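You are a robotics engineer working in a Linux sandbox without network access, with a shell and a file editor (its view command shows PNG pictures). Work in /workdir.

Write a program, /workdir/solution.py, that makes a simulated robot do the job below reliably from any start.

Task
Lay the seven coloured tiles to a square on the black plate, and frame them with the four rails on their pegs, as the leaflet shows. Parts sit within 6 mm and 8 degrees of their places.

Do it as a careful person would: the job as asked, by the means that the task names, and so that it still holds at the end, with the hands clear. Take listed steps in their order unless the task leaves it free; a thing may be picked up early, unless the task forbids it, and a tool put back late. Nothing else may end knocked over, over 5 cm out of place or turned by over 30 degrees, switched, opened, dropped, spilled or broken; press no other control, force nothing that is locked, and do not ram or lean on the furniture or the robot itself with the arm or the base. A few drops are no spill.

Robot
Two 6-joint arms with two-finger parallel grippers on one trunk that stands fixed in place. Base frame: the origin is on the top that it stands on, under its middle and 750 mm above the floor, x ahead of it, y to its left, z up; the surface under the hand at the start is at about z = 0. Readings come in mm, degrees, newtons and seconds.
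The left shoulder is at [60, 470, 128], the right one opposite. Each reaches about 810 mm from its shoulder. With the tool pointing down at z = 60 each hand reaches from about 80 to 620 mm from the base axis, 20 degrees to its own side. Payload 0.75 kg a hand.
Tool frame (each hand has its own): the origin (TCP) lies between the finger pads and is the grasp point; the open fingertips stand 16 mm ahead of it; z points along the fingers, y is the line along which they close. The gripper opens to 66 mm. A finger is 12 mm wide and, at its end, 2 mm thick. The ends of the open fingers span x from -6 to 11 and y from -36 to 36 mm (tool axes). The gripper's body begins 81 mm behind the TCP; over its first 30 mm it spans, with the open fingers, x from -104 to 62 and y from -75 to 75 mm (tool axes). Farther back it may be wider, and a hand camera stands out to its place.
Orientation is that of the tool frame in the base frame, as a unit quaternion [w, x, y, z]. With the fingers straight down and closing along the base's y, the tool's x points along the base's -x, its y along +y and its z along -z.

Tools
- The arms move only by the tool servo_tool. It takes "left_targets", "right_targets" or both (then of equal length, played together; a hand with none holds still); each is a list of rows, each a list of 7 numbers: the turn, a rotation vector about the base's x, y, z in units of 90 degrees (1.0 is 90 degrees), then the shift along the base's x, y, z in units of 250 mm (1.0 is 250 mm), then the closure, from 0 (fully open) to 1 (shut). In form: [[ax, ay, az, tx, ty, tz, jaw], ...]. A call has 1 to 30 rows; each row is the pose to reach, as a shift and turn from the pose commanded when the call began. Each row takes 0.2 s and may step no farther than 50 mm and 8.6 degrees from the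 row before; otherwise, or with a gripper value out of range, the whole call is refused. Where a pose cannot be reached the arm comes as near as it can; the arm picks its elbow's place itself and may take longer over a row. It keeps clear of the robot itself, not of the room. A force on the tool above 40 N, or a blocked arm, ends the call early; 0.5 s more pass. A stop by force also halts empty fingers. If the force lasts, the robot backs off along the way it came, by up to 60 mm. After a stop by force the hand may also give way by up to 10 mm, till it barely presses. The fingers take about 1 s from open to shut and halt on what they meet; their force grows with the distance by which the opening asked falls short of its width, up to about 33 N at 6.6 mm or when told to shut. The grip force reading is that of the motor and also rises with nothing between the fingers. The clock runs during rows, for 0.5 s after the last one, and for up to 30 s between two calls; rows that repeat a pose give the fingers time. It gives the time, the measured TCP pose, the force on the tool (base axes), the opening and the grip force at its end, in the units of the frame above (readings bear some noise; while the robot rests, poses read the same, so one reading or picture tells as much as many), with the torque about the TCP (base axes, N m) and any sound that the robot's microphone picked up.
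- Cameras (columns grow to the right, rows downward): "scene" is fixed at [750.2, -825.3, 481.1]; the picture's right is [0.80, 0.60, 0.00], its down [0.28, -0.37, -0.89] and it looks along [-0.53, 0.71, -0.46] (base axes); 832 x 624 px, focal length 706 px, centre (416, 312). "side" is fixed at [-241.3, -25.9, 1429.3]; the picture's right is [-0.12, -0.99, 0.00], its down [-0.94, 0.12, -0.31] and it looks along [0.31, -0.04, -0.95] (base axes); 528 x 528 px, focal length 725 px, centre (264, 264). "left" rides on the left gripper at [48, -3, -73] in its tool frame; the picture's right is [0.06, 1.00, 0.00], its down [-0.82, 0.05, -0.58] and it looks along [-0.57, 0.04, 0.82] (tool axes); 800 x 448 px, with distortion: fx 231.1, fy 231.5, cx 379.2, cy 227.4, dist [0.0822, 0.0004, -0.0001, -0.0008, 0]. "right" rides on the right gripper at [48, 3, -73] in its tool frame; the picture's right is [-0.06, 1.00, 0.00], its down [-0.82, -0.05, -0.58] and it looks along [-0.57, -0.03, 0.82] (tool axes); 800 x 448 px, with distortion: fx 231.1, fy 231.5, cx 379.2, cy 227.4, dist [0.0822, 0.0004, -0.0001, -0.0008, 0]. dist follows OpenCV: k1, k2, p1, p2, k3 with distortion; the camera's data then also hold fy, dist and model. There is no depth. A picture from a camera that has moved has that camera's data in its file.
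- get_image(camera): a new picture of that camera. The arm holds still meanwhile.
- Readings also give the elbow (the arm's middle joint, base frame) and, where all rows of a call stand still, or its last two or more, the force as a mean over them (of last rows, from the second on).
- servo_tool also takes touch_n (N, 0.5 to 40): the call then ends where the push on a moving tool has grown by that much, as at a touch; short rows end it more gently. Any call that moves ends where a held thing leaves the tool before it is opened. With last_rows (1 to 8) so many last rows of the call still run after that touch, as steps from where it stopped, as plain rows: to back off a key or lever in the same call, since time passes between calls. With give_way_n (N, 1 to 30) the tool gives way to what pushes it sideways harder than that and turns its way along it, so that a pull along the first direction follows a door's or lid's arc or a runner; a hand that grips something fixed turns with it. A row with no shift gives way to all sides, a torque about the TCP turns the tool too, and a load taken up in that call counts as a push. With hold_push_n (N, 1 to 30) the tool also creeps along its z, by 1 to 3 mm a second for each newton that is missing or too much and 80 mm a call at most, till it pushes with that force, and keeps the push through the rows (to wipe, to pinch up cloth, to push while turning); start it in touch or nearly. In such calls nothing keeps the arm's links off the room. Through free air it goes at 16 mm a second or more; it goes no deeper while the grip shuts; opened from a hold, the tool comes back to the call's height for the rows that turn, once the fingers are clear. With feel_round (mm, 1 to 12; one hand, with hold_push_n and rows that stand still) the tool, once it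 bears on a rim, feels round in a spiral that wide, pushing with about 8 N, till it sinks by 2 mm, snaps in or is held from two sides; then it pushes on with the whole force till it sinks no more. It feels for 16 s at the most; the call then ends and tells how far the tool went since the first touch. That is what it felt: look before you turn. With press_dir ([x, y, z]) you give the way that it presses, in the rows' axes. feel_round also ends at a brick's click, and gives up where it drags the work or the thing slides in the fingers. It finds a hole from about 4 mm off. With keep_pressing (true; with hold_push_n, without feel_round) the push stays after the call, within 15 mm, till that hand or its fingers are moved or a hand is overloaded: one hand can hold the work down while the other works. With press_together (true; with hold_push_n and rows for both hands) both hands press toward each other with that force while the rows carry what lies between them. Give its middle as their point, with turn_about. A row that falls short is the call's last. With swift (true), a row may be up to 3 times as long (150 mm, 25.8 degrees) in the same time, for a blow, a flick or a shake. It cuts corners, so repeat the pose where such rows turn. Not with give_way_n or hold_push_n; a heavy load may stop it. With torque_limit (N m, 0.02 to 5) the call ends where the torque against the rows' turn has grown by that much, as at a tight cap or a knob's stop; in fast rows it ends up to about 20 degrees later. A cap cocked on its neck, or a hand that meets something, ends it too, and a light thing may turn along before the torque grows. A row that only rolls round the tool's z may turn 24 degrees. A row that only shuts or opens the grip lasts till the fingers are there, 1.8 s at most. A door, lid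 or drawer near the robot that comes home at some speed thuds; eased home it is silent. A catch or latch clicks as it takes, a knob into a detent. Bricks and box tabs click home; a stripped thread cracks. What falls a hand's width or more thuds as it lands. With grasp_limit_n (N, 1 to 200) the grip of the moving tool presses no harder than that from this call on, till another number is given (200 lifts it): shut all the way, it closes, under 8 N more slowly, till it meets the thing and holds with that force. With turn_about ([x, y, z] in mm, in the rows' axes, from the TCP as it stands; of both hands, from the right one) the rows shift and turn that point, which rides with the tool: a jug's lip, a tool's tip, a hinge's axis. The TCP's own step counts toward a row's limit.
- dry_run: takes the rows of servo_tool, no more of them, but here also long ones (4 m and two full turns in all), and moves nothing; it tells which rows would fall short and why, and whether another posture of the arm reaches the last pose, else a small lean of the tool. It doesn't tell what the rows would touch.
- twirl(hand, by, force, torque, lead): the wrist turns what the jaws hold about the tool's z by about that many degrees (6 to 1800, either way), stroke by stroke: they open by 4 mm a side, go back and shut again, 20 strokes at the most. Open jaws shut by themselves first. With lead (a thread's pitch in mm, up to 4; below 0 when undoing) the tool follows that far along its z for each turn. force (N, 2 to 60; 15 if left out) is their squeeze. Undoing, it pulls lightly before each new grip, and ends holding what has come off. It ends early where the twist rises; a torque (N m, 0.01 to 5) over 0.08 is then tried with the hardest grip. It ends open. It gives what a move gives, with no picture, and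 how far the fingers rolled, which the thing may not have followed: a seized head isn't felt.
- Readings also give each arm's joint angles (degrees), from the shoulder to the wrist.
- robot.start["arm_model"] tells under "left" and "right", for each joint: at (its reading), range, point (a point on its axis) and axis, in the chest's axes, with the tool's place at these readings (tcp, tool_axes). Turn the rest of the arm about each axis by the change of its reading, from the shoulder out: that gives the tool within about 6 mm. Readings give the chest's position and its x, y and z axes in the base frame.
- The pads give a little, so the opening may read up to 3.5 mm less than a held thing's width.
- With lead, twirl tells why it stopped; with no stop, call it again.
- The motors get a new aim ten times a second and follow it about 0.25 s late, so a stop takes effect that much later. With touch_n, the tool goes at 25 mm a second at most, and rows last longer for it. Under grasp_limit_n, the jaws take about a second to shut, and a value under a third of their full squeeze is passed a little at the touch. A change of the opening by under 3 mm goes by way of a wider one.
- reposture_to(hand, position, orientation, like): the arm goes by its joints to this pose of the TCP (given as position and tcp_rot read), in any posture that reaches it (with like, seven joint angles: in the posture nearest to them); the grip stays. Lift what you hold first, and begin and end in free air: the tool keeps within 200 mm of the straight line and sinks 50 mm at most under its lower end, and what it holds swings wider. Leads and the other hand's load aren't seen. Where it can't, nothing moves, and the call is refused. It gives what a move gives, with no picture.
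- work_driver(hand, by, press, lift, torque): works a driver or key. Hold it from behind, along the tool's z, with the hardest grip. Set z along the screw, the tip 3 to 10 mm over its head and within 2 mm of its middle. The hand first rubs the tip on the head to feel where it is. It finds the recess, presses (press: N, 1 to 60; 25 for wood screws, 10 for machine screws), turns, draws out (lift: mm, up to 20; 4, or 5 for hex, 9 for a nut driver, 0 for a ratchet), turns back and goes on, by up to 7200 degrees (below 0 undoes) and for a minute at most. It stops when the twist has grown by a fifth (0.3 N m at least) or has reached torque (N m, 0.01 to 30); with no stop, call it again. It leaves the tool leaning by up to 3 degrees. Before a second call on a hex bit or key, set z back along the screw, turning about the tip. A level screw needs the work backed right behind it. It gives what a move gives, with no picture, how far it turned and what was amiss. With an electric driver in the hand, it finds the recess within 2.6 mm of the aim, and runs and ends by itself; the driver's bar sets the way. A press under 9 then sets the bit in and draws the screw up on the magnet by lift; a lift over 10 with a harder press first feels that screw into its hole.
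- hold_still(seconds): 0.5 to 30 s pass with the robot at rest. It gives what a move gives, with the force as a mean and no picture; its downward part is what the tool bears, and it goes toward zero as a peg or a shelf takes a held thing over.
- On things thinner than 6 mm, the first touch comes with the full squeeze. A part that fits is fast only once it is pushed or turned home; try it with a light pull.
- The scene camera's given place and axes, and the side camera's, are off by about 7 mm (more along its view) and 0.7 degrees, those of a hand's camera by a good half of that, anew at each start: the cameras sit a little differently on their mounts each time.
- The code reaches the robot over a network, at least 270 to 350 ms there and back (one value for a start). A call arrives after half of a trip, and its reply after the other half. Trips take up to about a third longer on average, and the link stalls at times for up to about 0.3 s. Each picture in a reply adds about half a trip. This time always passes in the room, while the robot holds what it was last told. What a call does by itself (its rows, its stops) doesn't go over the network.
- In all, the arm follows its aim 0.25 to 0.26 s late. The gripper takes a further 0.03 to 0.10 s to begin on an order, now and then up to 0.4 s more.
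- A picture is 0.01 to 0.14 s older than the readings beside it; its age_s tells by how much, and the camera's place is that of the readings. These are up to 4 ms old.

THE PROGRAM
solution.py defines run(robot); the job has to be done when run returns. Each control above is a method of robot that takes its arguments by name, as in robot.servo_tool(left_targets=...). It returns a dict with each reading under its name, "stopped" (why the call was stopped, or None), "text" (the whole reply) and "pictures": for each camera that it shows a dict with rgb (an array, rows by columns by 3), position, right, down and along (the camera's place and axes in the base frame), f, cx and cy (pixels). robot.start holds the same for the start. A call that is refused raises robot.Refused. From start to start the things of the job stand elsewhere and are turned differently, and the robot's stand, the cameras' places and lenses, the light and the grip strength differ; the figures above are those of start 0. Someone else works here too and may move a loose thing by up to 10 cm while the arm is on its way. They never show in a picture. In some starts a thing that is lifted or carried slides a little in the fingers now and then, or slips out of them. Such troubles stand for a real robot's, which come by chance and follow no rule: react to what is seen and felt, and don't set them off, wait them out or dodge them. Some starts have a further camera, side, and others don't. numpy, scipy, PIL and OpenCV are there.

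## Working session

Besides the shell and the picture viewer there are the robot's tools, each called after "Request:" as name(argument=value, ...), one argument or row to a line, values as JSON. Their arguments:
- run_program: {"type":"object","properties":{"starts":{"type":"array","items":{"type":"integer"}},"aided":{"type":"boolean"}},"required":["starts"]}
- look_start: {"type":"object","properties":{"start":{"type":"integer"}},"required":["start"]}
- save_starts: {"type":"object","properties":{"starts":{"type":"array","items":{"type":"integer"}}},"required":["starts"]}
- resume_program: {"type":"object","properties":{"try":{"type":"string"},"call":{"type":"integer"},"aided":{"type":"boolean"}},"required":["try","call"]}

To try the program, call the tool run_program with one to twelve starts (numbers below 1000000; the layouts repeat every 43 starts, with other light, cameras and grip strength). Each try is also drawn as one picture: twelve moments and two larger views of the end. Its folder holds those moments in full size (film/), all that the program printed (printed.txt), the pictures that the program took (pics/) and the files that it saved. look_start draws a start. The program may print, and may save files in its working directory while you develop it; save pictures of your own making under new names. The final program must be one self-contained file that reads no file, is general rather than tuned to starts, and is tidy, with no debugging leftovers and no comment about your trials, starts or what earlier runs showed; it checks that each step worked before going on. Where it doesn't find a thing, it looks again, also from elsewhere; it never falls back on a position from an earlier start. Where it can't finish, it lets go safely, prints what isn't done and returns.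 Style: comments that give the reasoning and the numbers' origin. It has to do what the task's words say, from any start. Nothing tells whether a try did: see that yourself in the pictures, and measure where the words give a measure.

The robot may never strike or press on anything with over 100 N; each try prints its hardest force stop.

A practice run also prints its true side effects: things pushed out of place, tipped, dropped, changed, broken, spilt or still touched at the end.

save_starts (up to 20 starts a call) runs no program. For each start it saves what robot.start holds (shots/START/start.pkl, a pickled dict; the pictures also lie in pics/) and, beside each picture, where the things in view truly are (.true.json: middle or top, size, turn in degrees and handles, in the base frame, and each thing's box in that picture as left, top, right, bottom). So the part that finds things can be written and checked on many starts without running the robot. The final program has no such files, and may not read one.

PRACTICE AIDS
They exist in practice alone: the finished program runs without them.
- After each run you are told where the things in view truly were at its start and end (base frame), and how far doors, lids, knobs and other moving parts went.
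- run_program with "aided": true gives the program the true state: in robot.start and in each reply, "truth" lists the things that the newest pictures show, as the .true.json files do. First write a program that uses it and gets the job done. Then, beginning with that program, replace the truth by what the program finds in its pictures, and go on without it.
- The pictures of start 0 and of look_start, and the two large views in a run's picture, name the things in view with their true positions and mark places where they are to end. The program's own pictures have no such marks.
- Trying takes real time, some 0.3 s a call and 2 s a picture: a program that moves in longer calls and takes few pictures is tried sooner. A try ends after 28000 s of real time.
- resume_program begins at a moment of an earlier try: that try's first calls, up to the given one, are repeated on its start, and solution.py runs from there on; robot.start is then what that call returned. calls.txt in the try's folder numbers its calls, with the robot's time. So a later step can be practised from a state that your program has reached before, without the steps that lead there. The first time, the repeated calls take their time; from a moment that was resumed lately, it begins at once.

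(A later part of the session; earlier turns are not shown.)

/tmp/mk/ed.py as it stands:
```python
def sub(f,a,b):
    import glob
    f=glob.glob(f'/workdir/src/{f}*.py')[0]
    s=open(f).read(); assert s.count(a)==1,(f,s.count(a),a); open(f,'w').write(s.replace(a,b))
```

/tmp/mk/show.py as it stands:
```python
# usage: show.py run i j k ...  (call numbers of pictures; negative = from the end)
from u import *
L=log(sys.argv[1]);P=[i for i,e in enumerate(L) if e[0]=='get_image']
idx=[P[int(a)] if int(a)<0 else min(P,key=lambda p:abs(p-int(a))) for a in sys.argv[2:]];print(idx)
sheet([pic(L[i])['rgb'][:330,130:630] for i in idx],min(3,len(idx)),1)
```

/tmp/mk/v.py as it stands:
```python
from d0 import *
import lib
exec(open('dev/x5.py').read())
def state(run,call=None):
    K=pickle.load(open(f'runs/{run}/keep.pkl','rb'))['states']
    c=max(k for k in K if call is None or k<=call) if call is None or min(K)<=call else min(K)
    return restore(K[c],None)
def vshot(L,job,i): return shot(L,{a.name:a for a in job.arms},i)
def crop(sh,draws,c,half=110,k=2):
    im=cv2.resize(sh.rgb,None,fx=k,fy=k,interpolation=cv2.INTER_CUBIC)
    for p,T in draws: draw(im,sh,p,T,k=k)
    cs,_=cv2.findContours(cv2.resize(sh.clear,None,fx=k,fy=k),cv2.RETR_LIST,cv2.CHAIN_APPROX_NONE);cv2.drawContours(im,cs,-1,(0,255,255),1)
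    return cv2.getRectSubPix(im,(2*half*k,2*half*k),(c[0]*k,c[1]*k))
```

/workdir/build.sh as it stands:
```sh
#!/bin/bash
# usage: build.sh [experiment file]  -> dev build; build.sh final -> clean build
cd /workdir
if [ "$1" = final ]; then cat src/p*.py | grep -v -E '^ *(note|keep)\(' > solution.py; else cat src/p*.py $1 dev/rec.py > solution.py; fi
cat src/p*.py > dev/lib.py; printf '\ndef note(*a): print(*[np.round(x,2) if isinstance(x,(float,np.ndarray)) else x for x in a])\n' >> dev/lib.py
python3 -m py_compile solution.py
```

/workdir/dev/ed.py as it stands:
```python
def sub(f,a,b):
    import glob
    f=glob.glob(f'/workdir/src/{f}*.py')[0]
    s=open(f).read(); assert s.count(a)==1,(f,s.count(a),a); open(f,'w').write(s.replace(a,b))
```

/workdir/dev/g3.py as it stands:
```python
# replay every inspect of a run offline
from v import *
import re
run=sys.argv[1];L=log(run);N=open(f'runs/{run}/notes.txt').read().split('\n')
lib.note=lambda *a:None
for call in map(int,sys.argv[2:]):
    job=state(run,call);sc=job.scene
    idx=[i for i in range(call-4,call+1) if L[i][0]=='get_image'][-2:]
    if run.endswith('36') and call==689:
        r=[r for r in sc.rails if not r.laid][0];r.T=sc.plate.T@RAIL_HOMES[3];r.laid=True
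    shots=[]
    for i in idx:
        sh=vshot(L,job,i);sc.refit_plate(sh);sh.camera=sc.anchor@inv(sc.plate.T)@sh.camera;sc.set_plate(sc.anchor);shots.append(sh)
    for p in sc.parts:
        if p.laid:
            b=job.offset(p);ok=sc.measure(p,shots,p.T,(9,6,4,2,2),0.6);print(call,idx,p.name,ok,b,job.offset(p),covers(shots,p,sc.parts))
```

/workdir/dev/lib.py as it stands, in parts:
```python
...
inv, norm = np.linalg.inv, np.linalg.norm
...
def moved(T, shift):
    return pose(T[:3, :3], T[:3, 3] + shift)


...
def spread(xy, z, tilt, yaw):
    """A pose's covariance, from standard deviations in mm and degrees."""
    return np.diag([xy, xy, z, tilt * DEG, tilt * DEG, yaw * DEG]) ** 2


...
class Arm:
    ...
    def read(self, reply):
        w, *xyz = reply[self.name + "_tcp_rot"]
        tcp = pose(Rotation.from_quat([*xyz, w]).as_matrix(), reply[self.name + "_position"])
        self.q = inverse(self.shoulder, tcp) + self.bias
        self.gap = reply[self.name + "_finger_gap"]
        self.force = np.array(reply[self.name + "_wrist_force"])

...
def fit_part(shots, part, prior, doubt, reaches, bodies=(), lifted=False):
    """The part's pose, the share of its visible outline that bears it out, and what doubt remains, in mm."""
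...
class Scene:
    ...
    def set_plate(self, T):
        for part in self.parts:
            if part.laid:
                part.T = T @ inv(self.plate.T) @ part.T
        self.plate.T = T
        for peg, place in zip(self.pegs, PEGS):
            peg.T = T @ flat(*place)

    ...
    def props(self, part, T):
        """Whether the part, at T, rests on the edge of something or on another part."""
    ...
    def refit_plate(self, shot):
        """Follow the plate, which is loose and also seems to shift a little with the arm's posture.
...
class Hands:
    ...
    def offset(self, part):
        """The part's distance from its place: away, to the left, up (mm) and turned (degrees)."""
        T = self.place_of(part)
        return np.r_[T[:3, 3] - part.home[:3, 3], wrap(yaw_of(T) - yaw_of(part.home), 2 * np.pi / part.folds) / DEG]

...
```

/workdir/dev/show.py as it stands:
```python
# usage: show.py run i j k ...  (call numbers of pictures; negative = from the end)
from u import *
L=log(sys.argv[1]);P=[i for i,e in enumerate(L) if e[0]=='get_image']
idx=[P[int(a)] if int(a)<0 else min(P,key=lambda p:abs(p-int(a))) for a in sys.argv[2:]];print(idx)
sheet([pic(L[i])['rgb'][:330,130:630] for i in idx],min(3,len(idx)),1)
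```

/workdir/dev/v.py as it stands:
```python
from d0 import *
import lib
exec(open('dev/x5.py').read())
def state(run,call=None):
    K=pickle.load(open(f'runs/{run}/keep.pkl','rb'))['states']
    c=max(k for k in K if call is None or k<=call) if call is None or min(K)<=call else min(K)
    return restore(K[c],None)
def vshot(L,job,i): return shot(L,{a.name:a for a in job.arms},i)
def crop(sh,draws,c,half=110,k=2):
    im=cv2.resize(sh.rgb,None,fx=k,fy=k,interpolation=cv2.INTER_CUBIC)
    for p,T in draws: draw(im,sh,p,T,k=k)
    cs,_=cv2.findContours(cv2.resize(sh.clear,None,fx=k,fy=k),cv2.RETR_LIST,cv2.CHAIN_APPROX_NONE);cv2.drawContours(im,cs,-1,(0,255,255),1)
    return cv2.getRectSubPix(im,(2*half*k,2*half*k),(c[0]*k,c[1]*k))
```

```bash
cd /workdir && cat src/pa_fetch.py src/pb_job.py
```

```text
# ------------------------------------------------------------ fetching parts

def cheapest(ways):
    """The ways that are possible at all, in the order of their cost, which each has in first place."""
    return sorted((way for way in ways if way[0] < np.inf), key=lambda way: way[0])


class Fetcher(Eyes):
    """Getting a part into a hand that can lay it, by way of a free place if need be."""

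    def ways_to_take(self, part, but=()):
        """(cost, arm, grasp) for taking the part where it lies, if the things in but were gone."""
        ways = []
        for grasp in self.grasps[part]:
            costs = cheapest((self.planner.cost(arm, part.T @ grasp.approach), arm) for arm in self.arms)
            tight = 24 * ramp(self.room_for(part, grasp, but), 2.5, -3.5) ** 2 if costs else 0
            ways += [(cost + grasp.cost + tight, arm, grasp) for cost, arm in costs]
        return cheapest(ways)

    def direct_ways(self, part, ways, goal):
        """(cost, arm, grasp, end) for those ways that also reach the goal; goal and end are in the plate frame."""
        return cheapest((cost + self.planner.cost(arm, self.scene.plate.T @ end @ grasp.hand), arm, grasp, end)
                        for cost, arm, grasp in ways if grasp.fine for end in part.alike(goal))

    def effort(self, part, but=()):
        return min((way[0] for way in self.ways_to_take(part, but)), default=np.inf)

    def in_the_way(self, part):
        """A loose part that has to go first: it lies on this one, on the plate, or where the fingers must go."""
        scene = self.scene
        loose = [other for other in scene.parts if other is not part and other.T is not None and not other.laid]
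        for other in loose:
            if other in scene.lying_on(part):
                return self.in_the_way(other) or other
        effort = self.effort(part)
        for other in loose:
            if not scene.lying_on(other):
                if other.middle[2] > PLATE_TOP and gap_between(other.footprint, scene.plate.footprint) < -12:
                    return other
                if effort > 4 and gap_between(other.footprint, part.footprint) < 20 \
                        and self.effort(other) + 2 < effort > self.effort(part, [other]) + 4:
                    return other
        return None

    def fetch(self, part, goal):
        """Take the part so that it can be laid at the goal. Returns the arm, and which like pose suits it."""
        if tilt_of(part.T) > 2 * DEG or self.effort(part) > 4 or self.scene.lying_on(part):
            self.examine(part.middle, 85)
        for detours in range(6):
            other = self.in_the_way(part)
            if other:
                self.relocate(other)
                continue
            ways = self.ways_to_take(part)
            for cost, arm, grasp, end in self.direct_ways(part, ways, goal)[:12]:
                if cost < ways[0][0] + 6 + 3 * detours and self.allowed(arm, part.T @ grasp.approach) \
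                        and self.allowed(arm, self.scene.plate.T @ end @ grasp.hand):
                    note("fetch", part.name, arm.name, float(cost), float(grasp.cost))
                    self.pick(arm, part, grasp)
                    return arm, end
            self.relocate(part)
        raise Trouble(f"no hand can bring {part} to its place")

    def relocate(self, part):
        """Move the part to a free place, from which one of the hands can bring it home."""
        way = next((way for way in self.ways_to_take(part)[:40] if self.allowed(way[1], part.T @ way[2].approach)), None)
        if way is None:
            raise Trouble(f"no hand can take {part}")
        _, arm, grasp = way
        T = self.free_place(arm, part, grasp.hand)
        note("relocate", part.name, arm.name, float(way[0]), float(grasp.cost), "to", T[:3, 3], yaw_of(T) / DEG)
        self.pick(arm, part, grasp)
        self.set_down(arm, T)

    def free_place(self, arm, part, hand):
        """Where this arm best leaves the part; hand is the hand's pose in the part's frame."""
        cost, home = self.planner.cost, self.scene.plate.T @ part.home
        takers = []
        for taker in self.arms:
            takers += cheapest((cost(taker, end @ grasp.hand) + grasp.cost, taker, grasp)
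                               for grasp in self.grasps[part] if grasp.fine and grasp.cost < 4.5
                               for end in part.alike(home))[:4]

        def stretch(arm, T):
            return 4 * ramp(abs(norm(T[:2, 3] - arm.shoulder[:2]) - 380), 90, 220)

        def remoteness(T):
            return 4 * ramp(norm(T[:2, 3]), 170, 100) + norm(T[:2, 3] - home[:2, 3]) / 200

        places = [T for yaw in np.arange(0, 360, 30) * DEG for T in self.scene.free_places(part, yaw)]
        places.sort(key=lambda T: remoteness(T) + stretch(arm, T)
                    + min((last + stretch(taker, T) for last, taker, _ in takers), default=0))
        # A rail that was taken on its side is leaned past its tipping point (34 degrees), and then falls flat.
        rolls = (50 * DEG, -50 * DEG) if tilt_of(hand) > 60 * DEG else (0,)
        rated = cheapest((remoteness(T) + min([20] + [last + cost(taker, T @ grasp.hand) for last, taker, grasp in takers])
                          + cost(arm, rest @ hand), rest) for T in places[:400]
                         for rest in (part.resting(T, T[2, 3], roll) for roll in rolls))
        for _, T in rated[:20]:
            if self.allowed(arm, T @ hand):
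                return T
        raise Trouble(f"there is no free place for {part}")


# ------------------------------------------------------------------- the job

SNUG = (1.0, -1.0)      # pushed into the first two rails' corner, the square lies that far (away, left) off centre
# Until the last tile is in, each waits this far from its place, so that the next one
# finds a gap of 2 mm or more on every side. The pegs leave 5.4 mm for that.
WAITING = {"pink": (1.0, 3.2), "blue": SNUG, "yellow": (-0.4, 2.6), "orange": (-1.8, -0.2),
           "red": (-4.0, 0.2), "purple": (-3.6, 3.6), "green": (-1.2, 1.2)}
LETTING_GO = 1.5        # each finger's way on release; for less, the jaws would first open wider
FAULTS = (Trouble, np.linalg.LinAlgError)


class Job(Fetcher):

    def hand_for(self, T):
        """The hand's pose that has the held part at T of the plate frame, as it now sits in the fingers."""
        hand = self.scene.plate.T @ T @ inv(self.grip)
        if self.planner.cost(self.active, hand) == np.inf:
            raise Trouble(f"{self.held} has slid too far in the fingers")
        return hand

    def open_side(self, rail):
        """The way in which the rail gets away from the rails that it would touch in its place."""
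        away = np.zeros(3)
        for other in self.scene.rails:
            along, across, _ = apply(inv(rail.home), other.home[:3, 3])
            if other.laid and across < 100:
                away += (1, 0, 0) if along < 0 else (0, -1, 0)
        return (self.scene.plate.T @ rail.home)[:3, :3] @ away

    def lay_rail(self, rail):
        arm, end = self.fetch(rail, rail.home)
        entry = PEG_TOP - PLATE_TOP + 0.5
        # A rail clears its neighbours by half a millimetre and meets them before it meets the pegs.
        # So it comes in at a slant; once it is beside them, they only guide it.
        slant = 0.45 * self.open_side(rail)
        self.hover(arm, self.hand_for(end))
        # The pegs' bevels catch an error of a millimetre. Feeling round would drag the loose plate
        # along, so a miss is tried anew: as measured at first, then a little to each side.
        for shift in np.vstack([np.zeros((3, 2)), ring(0.9, 4), ring(1.5, 5)]):
            arm.land(self.hand_for(raised(end, entry + 13)), 1.0, slant)
            self.look(arm)
            seat = self.hand_for(moved(end, (*shift, 0)))
            self.rehearse(arm, raised(seat, entry), 8, slant)
            miss = arm.land(raised(seat, entry), 0.0, slant)
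            note("  entry", shift, miss, arm.force)
            if norm(miss[:2]) > 1.4 or miss[2] > 2.8:
                continue
            # Only a rail that has begun to sink is pressed further: on a peg's head it would swing in the fingers.
            for height, reached in ((3.0, 6.0), (-2.0, 2.0)):
                arm.go(raised(seat, height), step=2.0, trust=0.0)
                note("  seat", height, arm.hand[:3, 3] - seat[:3, 3], arm.force)
                if arm.hand[2, 3] - seat[2, 3] > reached:
                    break
            else:
                self.look(arm)
                note("  seated", self.offset(rail), tilt_of(inv(self.scene.plate.T) @ rail.T) / DEG)
                if self.in_place(rail):
                    self.release(arm, 4)
                    rail.T, rail.laid = self.scene.plate.T @ end, True
                    return
        raise Trouble("a rail does not go onto its pegs")

    def mounted(self, home):
        return any(rail.laid and np.allclose(rail.home, home) for rail in self.scene.rails)

    def mount_rail(self, home):
        """Lay the handiest loose rail at this place."""
        loose = [rail for rail in self.scene.rails if not rail.laid]
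        for rail in loose:
            rail.home = home

        def effort(rail):
            direct = self.direct_ways(rail, self.ways_to_take(rail), home)
            return min([self.effort(rail) + 8] + [way[0] for way in direct]) + 20 * len(self.scene.lying_on(rail))

        self.lay_rail(min(loose, key=effort))
        self.inspect()
        keep(self)

    def staging(self, part, goal):
        """The pose nearest to the goal at which there is room to let go of the held tile; both in the plate frame."""
        scene, width = self.scene, self.grasp.width
        others = scene.low_things(part, scene.plate, scene.board)
        goal = scene.plate.T @ goal
        shifts = Grid(-14, 14.1, -14, 14.1, 0.25).points
        outline = hull(apply(goal, part.corners))
        room = np.min([gap_between(outline, body.footprint, shifts) for body in others], axis=0)
        tips = apply(inv(self.grip), at_height(box(-TIP_HALF, TIP_HALF, -width / 2, width / 2), 0))[:, 2].min()
        ways = []
        # Lower is gentler. Where it is tight, the fingertips stay above the tiles, or above the pegs as well.
        for least in (1.5, TILE_HEIGHT + 1.7, PEG_TOP - PLATE_TOP + 1.5):
            height = max(1.2, least - tips)
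            fingers = finger_room(raised(goal, height) @ inv(self.grip), (width, width + 2 * LETTING_GO), others, shifts)
            cost = 0.05 * norm(shifts, axis=-1) + 0.05 * height + 60 * ramp(np.minimum(room, fingers), 2.5, -7.5) ** 2
            i = np.unravel_index(cost.argmin(), cost.shape)
            ways.append((cost[i], moved(goal, (*shifts[i], height))))
            note("  staging", float(height), shifts[i], "room", float(room[i]), float(fingers[i]), float(cost[i]))
        return inv(scene.plate.T) @ cheapest(ways)[0][1]

    def lay_tile(self, part):
        scene = self.scene
        # Pink is pushed at a slant, so it starts as far to the left as it has to stay off the rail.
        shift = (-8.0, 11.5) if part.name == "pink" else WAITING[part.name]
        arm, end = self.fetch(part, moved(part.home, (*shift, 0)))
        others, width = scene.low_things(part, scene.plate, scene.board), self.grasp.width
        self.hover(arm, self.hand_for(end))
        for attempt in range(6):
            arm.land(raised(self.hand_for(self.staging(part, end)), 16), 1.0)
            self.look(arm)
            T = self.hand_for(self.staging(part, end))
            self.rehearse(arm, T, 12)
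            miss = arm.land(T, 0.0)
            self.feel(arm)
            part.T = arm.hand @ self.grip
            room = min(gap_between(part.footprint, body.footprint) for body in others)
            fingers = finger_room(arm.hand, (width, width + 2 * LETTING_GO), others)
            note("  land", miss, "room", float(room), float(fingers), self.offset(part), "force", arm.force)
            if norm(miss[:2]) < 2.5 and miss[2] < 2 and min(room, fingers) > 0.9 - 0.2 * attempt:
                self.release(arm, LETTING_GO)
                part.T, part.laid = part.resting(part.T, PLATE_TOP, 0), True
                return self.inspect()
        raise Trouble(f"{part} does not come down clear of its neighbours")

    def pushes(self, goals, tolerance):
        """(part, goal, side) for each push that would bring a tile nearer to its goal, the longest first."""
        found = []
        for part, shift in goals.items():
            goal = min(part.alike(moved(part.home, (*shift, 0))), key=lambda G: abs(yaw_of(inv(G) @ self.place_of(part))))
            for i, n in enumerate(part.normals[:-2]):
                ends = at_height(part.outline[[i, (i + 1) % len(part.outline)]], 0)
                out = apply(inv(goal) @ self.place_of(part), 0.85 * ends + 0.15 * ends[::-1]) @ n - part.offsets[i]
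                if out.max() > tolerance and out.mean() > 0:
                    found.append((-out.max(), part, goal, i))
        return [way[1:] for way in cheapest(found)]

    def nudge(self, part, goal, i, beyond):
        """Push side i of the tile to where it belongs, and that much beyond. False if no finger fits in."""
        scene = self.scene
        error = inv(goal) @ self.place_of(part)
        n, height = part.normals[i], 2.6
        along = np.cross((0, 0, 1), n)
        ends = at_height(part.outline[[i, (i + 1) % len(part.outline)]], 0) @ along
        direction = -goal[:3, :3] @ n
        # A push through the middle squares the tile up. If it is too short for that, the end that stands out
        # is pushed: the farther off the middle, the more the tile turns (its radius of gyration is about 18 mm).
        askew = yaw_of(error)
        best = -np.sign(askew) * min(18 ** 2 * abs(askew) / max(error[:3, 3] @ n + beyond, 0.3), 30)
        others = scene.low_things(part, scene.plate, scene.board)
        ways = []
        for slide, flip in product(np.arange(-36, 37, 1.5), (0, np.pi)):
            if ends[0] + 7 < slide < ends[1] - 7:
                point = n * part.offsets[i] + slide * along
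                out = apply(error, point) @ n - part.offsets[i]
                back = out + 3.0 + finger_thickness(TILE_HEIGHT - height)
                lift = 0 if self.lies_flat(part) else max(apply(error, point)[2], 0)      # where it rides on a neighbour
                tip = goal @ hand_pose(point + back * n + (0, 0, height + lift), np.arctan2(along[1], along[0]) + flip)
                gap, front, T = 2 * (out + 3.0 + beyond), int(np.sign(tip[:3, 1] @ direction)), scene.plate.T @ tip
                # The pushing finger may meet other tiles at the very end of its way, and move them too.
                room = min(finger_room(T, (0, gap + 2), others, sides=(-front,)),
                           finger_room(T, (0, gap - 2 * beyond - 3), others, sides=(front,)))
                ways += [(self.planner.cost(arm, T) + abs(slide - best) / 4 + ramp(room, 3, 1) + (arm is not self.active)
                          + abs(yaw_of(inv(T) @ arm.hand)) / 4, arm, tip, lift, slide) for arm in self.arms if room > 1.2]
        if not cheapest(ways):
            return False

        def stroke(hand):
            T = inv(goal) @ hand
            return 2 * (T[:3, 3] @ n - part.offsets[i] - finger_thickness(TILE_HEIGHT + lift - T[2, 3]) + beyond)

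        _, arm, tip, lift, slide = cheapest(ways)[0]
        note("nudge", part.name, i, arm.name, float(cheapest(ways)[0][0]), float(beyond), "at", float(slide), "from", self.offset(part))
        self.push(arm, tip, stroke)
        part.T = moved(part.T, scene.plate.T[:3, :3] @ direction * max(error[:3, 3] @ n, 0))
        return True

    def tidy(self, goals, tolerance, rounds):
        """Slide laid tiles to their goals. Where they end against the rails, they are pushed firmly."""
        done = []
        for _ in range(rounds):
            for part, goal, i in self.pushes(goals, tolerance):
                firm, again = goals[part] == SNUG, done.count((part, i))
                if again < 2 and self.nudge(part, goal, i, 1.2 * firm + 0.6 * again):
                    done.append((part, i))
                    self.inspect()
                    break
            else:
                break
        for part in goals:
            if not self.lies_flat(part):
                part.laid = False
                raise Trouble(f"{part} does not lie flat")

    def overhang(self, home):
        """How far the tiles reach into a rail's place."""
        corners = np.vstack([apply(inv(home) @ self.place_of(part), part.corners) for part in self.scene.tiles.values()])
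        return RAIL_HALF[1] - corners[:, 1].min()

    def build(self):
        """The leaflet's steps in order; what is done already is passed over."""
        scene, goals = self.scene, {}
        for part in scene.parts:
            if part.T is None:
                self.search(part)
        for home in RAIL_HOMES[:2]:
            if not self.mounted(home):
                self.mount_rail(home)
        for name, part in scene.tiles.items():
            if not part.laid:
                self.tidy(goals, 1.3, 6)
                keep(self)
                self.lay_tile(part)
                keep(self)
            goals[part] = WAITING[name]
            if name == "blue":
                goals[scene.tiles["pink"]] = SNUG
        for home in RAIL_HOMES[2:]:
            if not self.mounted(home):
                wide = any(self.overhang(place) > -0.4 for place in RAIL_HOMES if not self.mounted(place))
                self.tidy(dict.fromkeys(goals, SNUG), 0.8 if wide else 4, 12)
                note("overhang", [round(float(self.overhang(h)), 2) for h in RAIL_HOMES])
                keep(self)
                if self.overhang(home) > 0.6:       # the play of the rail's holes
                    raise Trouble("the tiles do not close up enough for the last rails")
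                self.mount_rail(home)

    def not_done(self):
        """The parts that are not within the task's 6 mm and 8 degrees."""
        return [part for part in self.scene.parts
                if not (part.laid and norm(self.offset(part)[:3]) < 6 and abs(self.offset(part)[3]) < 8)]

    def recover(self):
        """Get the hand up and empty after a step that went wrong; its grasp is less liked from now on."""
        arm = self.active
        if self.grasp:
            self.grasp.cost += 1.5
        if arm:
            arm.rise(max(TRAVEL_HEIGHT - arm.hand[2, 3], 12))
            if self.held:
                self.look(arm)
                self.set_down(arm, self.free_place(arm, self.held, inv(self.grip)))
            arm.set_gap(OPEN)
        self.grasp = None

    def let_go(self):
        """The last resort: lower what is held until it touches, and leave it there."""
        arm = self.active
        if self.held:
            arm.go(raised(arm.hand, -arm.hand[2, 3]), step=10, touch_n=10)
            self.release(arm, 5)

    def work(self, refused):
        """Go on after each trouble from where things then stand, until one and the same keeps coming back."""
        troubles = []
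        while len(troubles) < 30 and max(map(troubles.count, troubles), default=0) < 6:
            try:
                if troubles:
                    self.recover()
                if self.scene.anchor is None:
                    self.get_to_know()
                if any(part.laid for part in self.scene.parts):
                    self.inspect()
                self.build()
                break
            except (*FAULTS, refused) as trouble:
                print(f"Looking again, since {trouble}.")
                note("TROUBLE", trouble)
                troubles.append(str(trouble))
        for step in (self.recover, self.let_go, self.park):
            try:
                step()
            except (*FAULTS, refused) as trouble:
                print(f"While getting clear: {trouble}.")


def run(robot):
    job = Job(robot)
    job.work(robot.Refused)
    missing = job.not_done()
    print("Not in place: " + ", ".join(map(str, missing)) + "." if missing else "The square is laid and framed.")
```

```bash
cd /workdir && python3 - <<'E'
s=open('dev/g3.py').read()
a=s.index("    if run.endswith");b=s.index("    shots=[]")
s=s[:a]+s[b:]
s=s.replace("            b=job.offset(p);","            if p.name=='purple' and call==689:p.T=sc.plate.T@moved(p.home,(1,-1,0))\n            b=job.offset(p);")
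open('dev/g3.py','w').write(s)
E
./build.sh dev/x5.py; python3 dev/g3.py 021_start36 689 615; cat dev/mock.py; cat dev/x5.py; cat dev/rec.py
```

```text
689 [686, 689] pink True [0.23 0.33 0.97 0.08] [0.21 0.33 1.   0.05] True
689 [686, 689] blue True [ 2.42 -1.28  0.91 -0.2 ] [ 2.42 -1.28  0.91 -0.2 ] True
689 [686, 689] yellow True [1.32 1.   0.73 0.22] [1.33 1.02 0.72 0.18] True
689 [686, 689] orange True [ 4.05 -0.27  0.89 -0.24] [ 4.05 -0.27  0.89 -0.24] True
689 [686, 689] red True [ 4.34  0.01  1.   -0.3 ] [ 4.34  0.01  1.   -0.3 ] True
689 [686, 689] purple True [ 1. -1.  0.  0.] [5.71 5.89 0.43 1.43] True
689 [686, 689] green True [1.93 1.19 0.58 0.22] [1.93 1.19 0.58 0.2 ] True
689 [686, 689] rail True [ 0.22  0.15  0.63 -0.09] [ 0.22  0.16  0.63 -0.09] True
689 [686, 689] rail True [ 0.08 -0.45  0.15 -0.15] [ 0.05 -0.45  0.16 -0.16] True
689 [686, 689] rail True [ 0.13 -0.5   1.54 -0.26] [ 0.12 -0.55  1.56 -0.26] True
689 [686, 689] rail True [-0.28 -0.29  0.76 -0.05] [-0.28 -0.29  0.76 -0.05] True
615 [612, 615] pink True [ 0.56 -0.81  0.74 -0.12] [ 0.56 -0.81  0.74 -0.12] True
615 [612, 615] blue True [ 1.81 -1.43  0.66 -0.23] [ 1.81 -1.43  0.66 -0.23] True
615 [612, 615] yellow True [ 1.46 -0.87  0.21 -0.01] [ 1.47 -0.87  0.2  -0.03] True
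615 [612, 615] orange True [ 2.9  -0.91  0.54 -0.38] [ 2.9  -0.91  0.54 -0.38] True
615 [612, 615] red True [ 2.5  -1.35  0.55 -1.36] [ 2.5  -1.35  0.55 -1.36] True
615 [612, 615] purple True [ 1.6  -1.55  0.57  0.02] [ 1.6  -1.55  0.58  0.02] True
615 [612, 615] green True [ 1.91 -0.38  0.34  0.04] [ 1.91 -0.38  0.34  0.04] True
615 [612, 615] rail True [ 0.28 -0.47  0.68 -0.16] [ 0.28 -0.47  0.68 -0.16] True
615 [612, 615] rail True [ 0.15 -0.44  0.28 -0.01] [ 0.15 -0.45  0.27 -0.01] True
"""planner-only walk through each layout"""
from lay import *
import lib,time
def boxes(th):
    out=[]
    for n,l in th.items():
        for x in l:
            if not any(k in n for k in('tile','frame','rail board','leaflet','button','switch')) and 'size' in x and abs(x['centre'][0]-300)<450 and abs(x['centre'][1])<600 and x['foot_top_z'][0]>-5:
                a,b=x['size'][:2];out.append((n,Body(box(-a/2,a/2,-b/2,b/2),x['foot_top_z'][1],flat(*x['centre'][:2],x['yaw']*DEG))))
    return out
class Robot:
    def __init__(s,st): s.start=pickle.load(open(f'shots/{st}/start.pkl','rb'))
class Mock(Job):
    def allowed(s,arm,T): return True
    def examine(s,*a): return []
    def inspect(s): pass
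    def fly(s,arm,T):
        load=apply(s.grip,s.held.corners) if s.held else np.zeros((0,3))
        A=s.at if arm is s.active else hand_pose((270,440*arm.side,210),-45*DEG*arm.side)
        s.planner.route(arm,A,raised(T,55),load);s.at=raised(T,55);s.active=arm
    def pick(s,arm,part,grasp):
        T=part.T@grasp.approach;s.fly(arm,T);c=s.planner.cost(arm,T);r=s.room_for(part,grasp)
        un=finger_room(T,(grasp.width,grasp.opening),[b for n,b in s.extra])
        hullgap=min([b.beyond(apply(T,HAND_HULL)).max(1).min() for n,b in s.extra]+[99])
        s.txt.append(f"{part.name}:{arm.name[0]}"+(f"(c{c:.1f} g{grasp.cost:.1f} r{r:.1f} foot{norm(T[:2,3]-arm.shoulder[:2]):.0f} pole{norm(T[:2,3]):.0f})" if c>3 or grasp.cost>2.6 or r<1.5 else '')+(f"!!other{un:.0f},{hullgap:.0f}" if un<4 or hullgap<6 else ''))
        s.held,s.grasp,s.grip=part,grasp,inv(grasp.hand)
    def set_down(s,arm,T):
        s.fly(arm,T@inv(s.grip));p=s.held;s.txt[-1]+=f"->[{T[0,3]:.0f},{T[1,3]:.0f} c{s.planner.cost(arm,T@inv(s.grip)):.0f}]";p.T=p.resting(T,s.scene.floor_at(T[:2,3]),0);s.held=None
    def put(s,part,goal):
        arm,end=s.fetch(part,goal);T=s.hand_for(end);s.fly(arm,T);c=s.planner.cost(arm,T)
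        if c>3: s.txt[-1]+=f"=>c{c:.1f}"
        part.T,part.laid,s.held=s.scene.plate.T@end,True,None
    def lay_rail(s,rail): s.put(rail,rail.home)
    def lay_tile(s,part): s.put(part,moved(part.home,(*WAITING[part.name],0)))
    def tidy(s,*a): pass
    def overhang(s,h): return -1
def setup(st):
    th,P,rails=layout(st);job=Mock(Robot(st));sc=job.scene;job.txt=[]
    x=th['frame plate'][0];sc.anchor=flat(*x['centre'][:2],wrap(x['yaw']*DEG,np.pi/2));sc.set_plate(sc.anchor)
    x=th.get('rail board',[dict(centre=sc.anchor[:2,3]+(60,-235),yaw=-90)])[0];sc.board.T=flat(*x['centre'][:2],x['yaw']*DEG)
    sc.leaflet.T=sc.anchor@flat(176,-14)@pose(rot_x(np.pi/2),(0,LEAFLET_HALF,0))
    for k,T in P.items(): sc.tiles[k].T=T
    for r,(T,tilt,span) in zip(sc.rails,rails):
        pitch=np.arcsin(np.clip((span-12-(6*np.sin(2*tilt*DEG)+1 if tilt>15 else 0))/146,0,1)) if tilt<80 else 0
        roll=np.sqrt(max((tilt*DEG)**2-pitch**2,0)) if tilt>10 else 0
        c=[r.rolled(T@flat(0,0,0,6)@pose(rot_y(a*pitch))@flat(0,0,0,-6),b*roll) for a in(1,-1) for b in(1,-1)]
        def pen(T):
            pts=apply(T,np.vstack([(1-k)*r.corners+k*r.corners[[1,0,3,2,5,4,7,6]] for k in np.linspace(0,.5,12)]))
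            return sum(np.clip(-b.beyond(pts).max(1),0,None).sum() for b in (sc.board,sc.plate))+np.clip(-pts[:,2],0,None).sum()
        r.T=min(c,key=pen)
    job.extra=boxes(th)
    sc.known[:]=True
    for b in [b for n,b in job.extra]+[Body(ring(60,8),9,flat(0,0))]+[Body(ring(100,8),9,flat(40,y)) for y in(470,-470)]+[Body(box(0,200,-215,215),9,sc.anchor@flat(170,-14))]: sc.known&=~sc.grid.mask(b.footprint)
    return job
if __name__=='__main__':
    lib.note=lambda *a:None;lib.keep=lambda *a:None
    for st in map(int,sys.argv[1:]):
        job=setup(st);t=time.time()
        if any(p.T is None for p in job.scene.parts): print(st,'incomplete',[p.name for p in job.scene.parts if p.T is None]);continue
        try: job.build()
        except Trouble as e: job.txt.append('TROUBLE '+str(e))
        print(st,'%.0fs'%(time.time()-t),*job.txt,flush=True)

def keep(job):
    """development: state to resume from"""
    robots = [a.robot for a in job.arms]
    for a in job.arms: a.robot = None
    def enc(o):
        if isinstance(o, (Job, Arm, Scene, Planner, Body, Grid, Grasp)):
            if id(o) not in memo:
                memo[id(o)] = None; memo[id(o)] = (type(o).__name__, {k: enc(v) for k, v in o.__dict__.items() if k != "grasps"})
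            return ('@', id(o))
        if isinstance(o, dict): return {'__d': [(enc(k), enc(v)) for k, v in o.items()]}
        if isinstance(o, list): return [enc(v) for v in o]
        if isinstance(o, set): return {'__s': [enc(v) for v in o]}
        if isinstance(o, np.ndarray) and o.size > 200000: return None
        return o
    memo = {}; root = enc(job)
    KEEP.setdefault('states', {})[len(REC.log) - 1 + KEEP.get('base', 0)] = pickle.dumps((root, memo))
    for a, r in zip(job.arms, robots): a.robot = r
    note('KEPT')
def restore(data, robot):
    root, memo = pickle.loads(data)
    objs = {i: globals()[c].__new__(globals()[c]) for i, (c, _) in memo.items()}
    def dec(o):
        if isinstance(o, tuple) and len(o) == 2 and isinstance(o[0], str) and o[0] == '@': return objs[o[1]]
        if isinstance(o, dict): return {dec(k): dec(v) for k, v in o['__d']} if '__d' in o else {dec(v) for v in o['__s']}
        if isinstance(o, list): return [dec(v) for v in o]
        return o
    for i, (c, d) in memo.items(): objs[i].__dict__.update({k: dec(v) for k, v in d.items()})
    job = dec(root); job.scene.grid = Scene().grid; job.grasps = {p: grasps_of(p) for p in job.scene.parts}
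    for a in job.arms: a.robot = robot
    for p in job.scene.parts:
        fresh = Part(p.name).__dict__
        p.__dict__.update({k: v for k, v in fresh.items() if k not in p.__dict__ or k in ('corners', 'outline', 'offsets', 'samples')})
    job.__dict__.update({k: v for k, v in getattr(Job, 'DEFAULTS', {}).items() if k not in job.__dict__})
    return job


# ---- development only: record every reply
import pickle, time, traceback
class Recorder:
    def __init__(s, robot):
        s._r = robot; s.start = robot.start; s.Refused = robot.Refused; s.log = [('start', {}, robot.start)]
    def __getattr__(s, name):
        f = getattr(s._r, name)
        def call(**k):
            r = f(**k)
            keep = dict(r)
            if name == 'get_image':
                p = dict(r['pictures'][k['camera']]); p['png'] = cv2.imencode('.png', p.pop('rgb'), [cv2.IMWRITE_PNG_COMPRESSION, 1])[1]
                keep['pictures'] = {k['camera']: p}
            s.log.append((name, k, keep))
            return r
        return call
NOTES = []
def note(*a):
    NOTES.append(f'[{len(REC.log) - 1}] ' + ' '.join(str(np.round(x, 2)) if isinstance(x, (float, np.ndarray)) else str(x) for x in a))
KEEP = {}
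_run = run
def run(robot):
    global REC
    np.set_printoptions(precision=2, suppress=True, linewidth=200)
    REC = Recorder(robot); t = time.time(); c = time.process_time()
    try:
        _run(REC)
    except Exception:
        note(traceback.format_exc()); print('CRASH', traceback.format_exc()[-300:])
    finally:
        note('real', time.time() - t, 'cpu', time.process_time() - c)
        pickle.dump(REC.log, open('log.pkl', 'wb')); open('notes.txt', 'w').write('\n'.join(NOTES) + '\n')
        pickle.dump(KEEP, open('keep.pkl', 'wb'))
```

```bash
cd /workdir && cat dev/top.py | head -30; python3 dev/show.py 021_start36 686 689; ls runs/021_start36; cat runs/021_start36/*.json 2>/dev/null | head -c 600
```

```text
# usage: top.py run call... : rectified top views of the plate with the model's outlines
from v import *
run=sys.argv[1];L=log(run);P=[i for i,e in enumerate(L) if e[0]=='get_image'];ims=[]
for a in sys.argv[2:]:
    i=max(p for p in P if p<=int(a));job=state(run,i);sh=vshot(L,job,i)
    T=job.scene.anchor
    T=fit_plate(sh,T,spread(4,0.6,0.15,1.5),(12,8,4,2))[0]
    g=np.stack(np.meshgrid(np.arange(100,-100,-.4),np.arange(100,-100,-.4),indexing='ij'),-1)
    im=sh.colours(sh.project(apply(T,np.dstack([g,np.full(g.shape[:2],19.)]))));im=np.uint8(im).copy()
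    a=int((100-64.4)/.4);cv2.rectangle(im,(a,a),(500-a,500-a),(255,255,255),1)
    cv2.putText(im,str(i),(5,20),0,.7,(255,255,255),2);ims.append(im)
sheet(ims,min(3,len(ims)),1)
[686, 689]
calls.txt
film
film.png
keep.pkl
log.pkl
notes.txt
pics
printed.txt
solution.py
```

View /workdir/v/a.png

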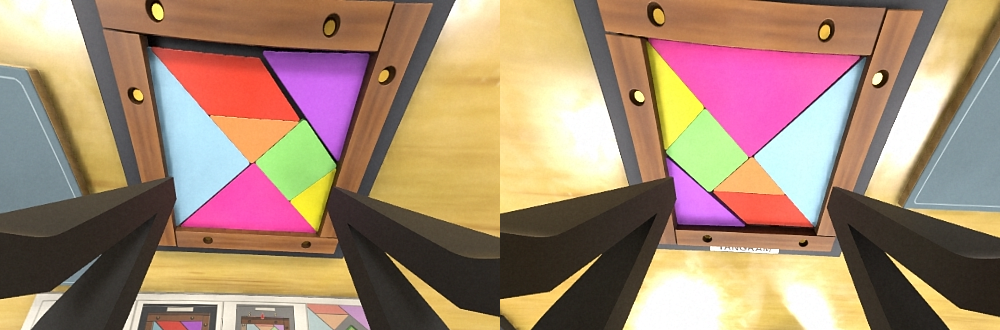

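```bash
cd /workdir && python3 dev/top.py 021_start36 615 686 689; tail -30 runs/021_start36/notes.txt | cut -c1-200; cat runs/021_start36/printed.txt
```

```text
[689]   laid green [ 1.57  1.28 -0.08  0.18] 1.0 0.32
[689]   laid rail [ 0.22  0.13  0.34 -0.06] 0.94 0.16
[689]   laid rail [-0.2  -0.62 -0.08 -0.09] 0.97 0.37
[689]   laid rail [-0.23  0.48  0.09 -0.02] 0.97 0.43
[689]   laid rail [-1.03 -0.33  0.05  0.07] 0.78 0.39
[689]   measure pink [374.2   75.95  14.97] 0.33 tilt 0.05 0.91 0.18 [0.58 0.89 0.91]
[689]   measure blue [333.92  31.49  14.91] 0.06 tilt 0.01 0.91 0.19 [0.61 0.91 0.91]
[689]   measure yellow [364.4  129.92  14.73] 0.47 tilt 0.01 0.9 0.36 [0.6 0.9 0.9]
[689]   measure orange [314.03  75.09  14.89] 0.02 tilt 0.01 1.0 0.24 [0.7 1.  1. ]
[689]   measure red [287.73  59.25  15.  ] 179.95 tilt 0.02 0.92 0.19 [0.62 0.92 0.92]
[689]   measure purple [297.18 127.01  14.9 ] 1.73 tilt 0.02 0.79 0.32 [0.47 0.5  0.79]
[689]   measure green [333.09 108.63  14.58] 0.47 tilt 0.04 0.98 0.24 [0.7  0.98 0.98]
[689]   measure rail [404.89  85.01  14.63] -89.84 tilt 0.01 0.94 0.15 [0.64 0.62 0.27 0.03 0.94 0.94]
[689]   measure rail [340.82   1.62  14.15] 0.1 tilt 0.01 0.94 0.23 [0.64 0.54 0.29 0.47 0.94 0.94]
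[689]   measure rail [322.02 148.29  15.54] 179.99 tilt 2.04 0.9 0.42 [0.84 0.77 0.43 0.65 0.62 0.62]
[689]   measure rail [257.67  65.71  14.76] 90.2 tilt 0.04 0.77 0.14 [0.46 0.46 0.38 0.05 0.77 0.77]
[689]   inspected pink [0.23 0.33 0.97 0.08] 0.05 False
[689]   inspected blue [ 2.42 -1.28  0.91 -0.2 ] 0.01 False
[689]   inspected yellow [1.32 1.   0.73 0.22] 0.01 False
[689]   inspected orange [ 4.05 -0.27  0.89 -0.24] 0.01 False
[689]   inspected red [ 4.34  0.01  1.   -0.3 ] 0.02 False
[689]   inspected purple [8.76 9.06 0.9  1.48] 0.02 False
[689]   inspected green [1.93 1.19 0.58 0.22] 0.04 False
[689]   inspected rail [ 0.22  0.15  0.63 -0.09] 0.01 False
[689]   inspected rail [ 0.08 -0.45  0.15 -0.15] 0.01 False
[689]   inspected rail [ 0.13 -0.5   1.54 -0.26] 2.04 False
[689]   inspected rail [-0.28 -0.29  0.76 -0.05] 0.04 False
[689] KEPT
[692] move left [270. 440. 210.] -45.0 1 miss [-0.85 -0.13 -0.08] None
[692] real 1947.78 cpu 103.45
Looking again, since the yellow tile slipped out of the fingers.
Looking again, since the left hand does not come down where it should.
Looking again, since the orange tile slipped out of the fingers.
Looking again, since the blue tile left the proper place.
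Looking again, since seen from close by, the orange tile needs another grasp.
Not in place: the purple tile.
```

View /workdir/v/a.png

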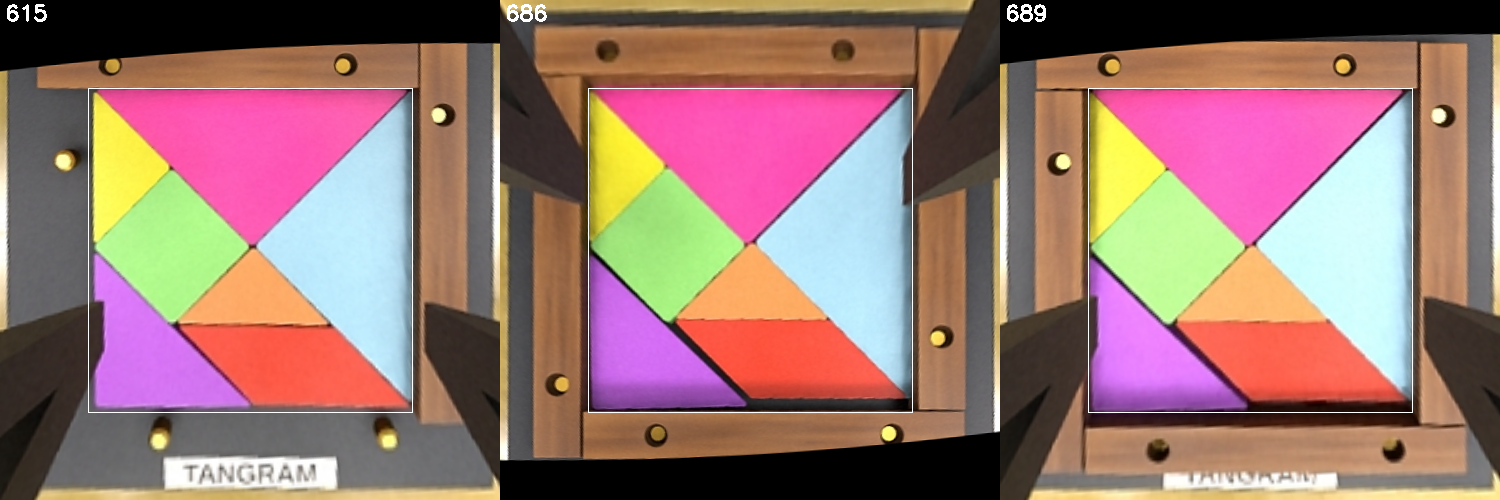

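```bash
cd /workdir && python3 - <<'E'
import sys;sys.path.insert(0,'dev')
from ed import sub
sub('p6','''            rated.append((fit[1] - 0.3 * self.props(part, fit[0]) - 0.12 * on_side, fit))
''','''            rated.append((fit[1] - 0.3 * self.props(part, fit[0]) - 0.12 * on_side, fit))
        if part.laid:       # it has most likely stayed; a wide search may take the shade of a rail for its edge
            fit = fit_part(shots, part, starts[0], spread(1.5, 0.7, 0.2, 1.5), (3, 2, 2), self.parts)
            rated.append((fit[1] + 0.03, fit))
''')
E
./build.sh dev/x5.py; sed -i 's/^lib.note=lambda \*a:None/lib.note=(lambda *a:print(*a[1:2],a[-1])) if "-v" in sys.argv else (lambda *a:None)/; s/map(int,sys.argv\[2:\])/[int(a) for a in sys.argv[2:] if a!="-v"]/' dev/g3.py; python3 dev/g3.py 021_start36 689 -v | grep purple;  python3 dev/g3.py 021_start36 615 | cut -c1-100
```

```text
purple [0.18 0.69 0.7  0.53]
689 [686, 689] purple True [ 1. -1.  0.  0.] [5.71 5.89 0.43 1.43] True
615 [612, 615] pink True [ 0.56 -0.81  0.74 -0.12] [ 0.56 -0.81  0.74 -0.12] True
615 [612, 615] blue True [ 1.81 -1.43  0.66 -0.23] [ 1.81 -1.43  0.67 -0.23] True
615 [612, 615] yellow True [ 1.46 -0.87  0.21 -0.01] [ 1.47 -0.87  0.2  -0.03] True
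615 [612, 615] orange True [ 2.9  -0.91  0.54 -0.38] [ 2.9  -0.91  0.53 -0.4 ] True
615 [612, 615] red True [ 2.5  -1.35  0.55 -1.36] [ 2.5  -1.35  0.55 -1.36] True
615 [612, 615] purple True [ 1.6  -1.55  0.57  0.02] [ 1.6  -1.55  0.57  0.03] True
615 [612, 615] green True [ 1.91 -0.38  0.34  0.04] [ 1.91 -0.38  0.34  0.04] True
615 [612, 615] rail True [ 0.28 -0.47  0.68 -0.16] [ 0.33 -0.35  0.52 -0.15] True
615 [612, 615] rail True [ 0.15 -0.44  0.28 -0.01] [ 0.15 -0.44  0.27 -0.01] True
```

```bash
cd /workdir && cat dev/lay.py | head -40; ls shots
```

```text
from u import *
import json
REF={'pink':((118,287),32,(134.85-1.5,281.9-1),173.6),'blue':((447,363),-65,(440.1-1.5,347-1),166.1),'yellow':((173,-157),155,(166.5-1.5,-159.7-1),-63.5),
 'orange':((236,274),-6,(231.7-1.5,280-1),135.4),'red':((199,-88),-95,(199,-88),91.4),'purple':((379,229),-99,(382-1.5,233.2-1),131.7),'green':((126,125),-174,(126,125),51)}
OFF={k:inv(flat(*c,a*DEG))@flat(*m,b*DEG) for k,(c,a,m,b) in REF.items()}
NAMES={'large triangle tile':['pink','blue'],'small triangle tile':['yellow','orange'],'parallelogram tile':['red'],'medium triangle tile':['purple'],'square tile':['green']}
def things(s):
    lists=[json.load(open(f))['things'] for f in sorted(glob.glob(f'shots/{s}/pics/*.true.json'))]
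    lists.sort(key=lambda l:-sum('tile' in x['name'] for x in l))
    out={}
    for l in lists:
        for x in l:
            if 'size' in x and x['centre'] not in [y['centre'] for y in out.get(x['name'],[])]: out.setdefault(x['name'],[]).append(x)
    return out
def layout(s):
    th=things(s);P={}
    for n,names in NAMES.items():
        for x,k in zip(th.get(n,[]),names):
            P[k]=flat(*x['centre'][:2],x['yaw']*DEG,max(0,round(x['centre'][2]-3)))@OFF[k]
    rails=[]
    for x in th['frame rail']:
        span=x['foot_top_z'][1]-x['foot_top_z'][0]
        rails.append((flat(*x['centre'][:2],x['yaw']*DEG,x['centre'][2]-6),x['tilt'],span))
    return th,P,rails
if __name__=='__main__':
    for s in range(43):
        th,P,rails=layout(s);o=[]
        for k,T in list(P.items())+[('rail',r[0]) for r in rails]:
            for side in (1,-1):
                d=T[:2,3]-(60,470*side)
                if norm(d)<200:
                    g=grasps_of(Part(k))[0];ax=(T@g.hand)[:2,1];b=np.arctan2(d[1],d[0])
                    o.append(f"{k} r{norm((T@g.hand)[:2,3]-(60,470*side)):.0f} b{b/DEG*side:.0f} yaw{wrap(np.arctan2(ax[1],ax[0])-np.pi/2-b,np.pi)/DEG*side:.0f}")
        if len(P)<7 or len(rails)<4: o.append(f'only {len(P)} {len(rails)}')
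        if o: print(s,*o,sep=' | ')
0
1
10
11
12
13
14
15
16
17
18
19
2
20
21
22
23
24
25
26
27
28
29
3
30
31
32
33
34
35
36
37
38
39
4
40
41
42
43
44
45
5
6
7
8
86
87
9
```

```bash
cd /workdir && grep -E "purple" runs/021_start36/notes.txt | tail -12 | cut -c1-160; cat > dev/g4.py <<'E'
from v import *
run='021_start36';L=log(run);lib.note=lambda *a:None
job=state(run,689);sc=job.scene;shots=[]
for i in (686,689):
    sh=vshot(L,job,i);sc.refit_plate(sh);sh.camera=sc.anchor@inv(sc.plate.T)@sh.camera;sc.set_plate(sc.anchor);shots.append(sh)
p=sc.tiles['purple']
for st in ((1,-1),(0,1)):
  for reaches in ((3,2,2),(5,3,2,2),(6,4,2,2),(9,6,4,2,2)):
    T,s,d=fit_part(shots,p,sc.plate.T@moved(p.home,(*st,0)),spread(1.5,0.7,0.2,1.5),reaches,sc.parts);p.T=T;print(st,reaches,job.offset(p),s,d)
E
python3 dev/g4.py
```

```text
[654]   laid purple [ 1.33 -2.02  0.25  0.56] 0.92 0.16
[658]   laid purple [ 1.49 -1.97 -0.1   0.04] 1.0 0.21
[661]   laid purple [ 0.96 -2.04 -0.   -0.19] 0.93 0.46
[661]   measure purple [289.89 115.8   14.47] 0.24 tilt 0.06 0.98 0.19 [0.67 0.98 0.98]
[661]   inspected purple [ 1.42 -2.12  0.47 -0.02] 0.06 False
[673]   laid purple [ 1.42 -2.12  0.47 -0.02] 0.2 1.82
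[675]   laid purple [ 1.42 -2.12  0.47 -0.02] 0.27 1.82
[681]   laid purple [ 1.59 -1.1   0.11 -0.  ] 0.82 0.79
[686]   laid purple [0.26 0.04 0.   1.21] 0.61 0.41
[689]   laid purple [0.26 0.04 0.   1.21] 0.44 1.0
[689]   measure purple [297.18 127.01  14.9 ] 1.73 tilt 0.02 0.79 0.32 [0.47 0.5  0.79]
[689]   inspected purple [8.76 9.06 0.9  1.48] 0.02 False
(1, -1) (3, 2, 2) [-0.11 -0.29  0.87  1.33] 0.5 0.42685716424010783
(1, -1) (5, 3, 2, 2) [-0.12 -0.3   0.86  1.31] 0.5357142857142857 0.3876920873884498
(1, -1) (6, 4, 2, 2) [-0.06 -0.23  0.86  1.34] 0.4634146341463415 0.5487003458202063
(1, -1) (9, 6, 4, 2, 2) [ 3.75  3.7  -0.54  1.25] 0.49295774647887325 0.533813161252047
(0, 1) (3, 2, 2) [ 0.08 -0.07  0.82  1.35] 0.4444444444444444 0.7882850870338779
(0, 1) (5, 3, 2, 2) [0.9  0.82 0.79 1.35] 0.4605263157894737 1.4310547501446287
(0, 1) (6, 4, 2, 2) [3.39 3.43 0.57 1.39] 0.5405405405405406 0.5409486859585867
(0, 1) (9, 6, 4, 2, 2) [ 5.23  5.28 -0.33  1.21] 0.7428571428571429 0.32190501499444407
```

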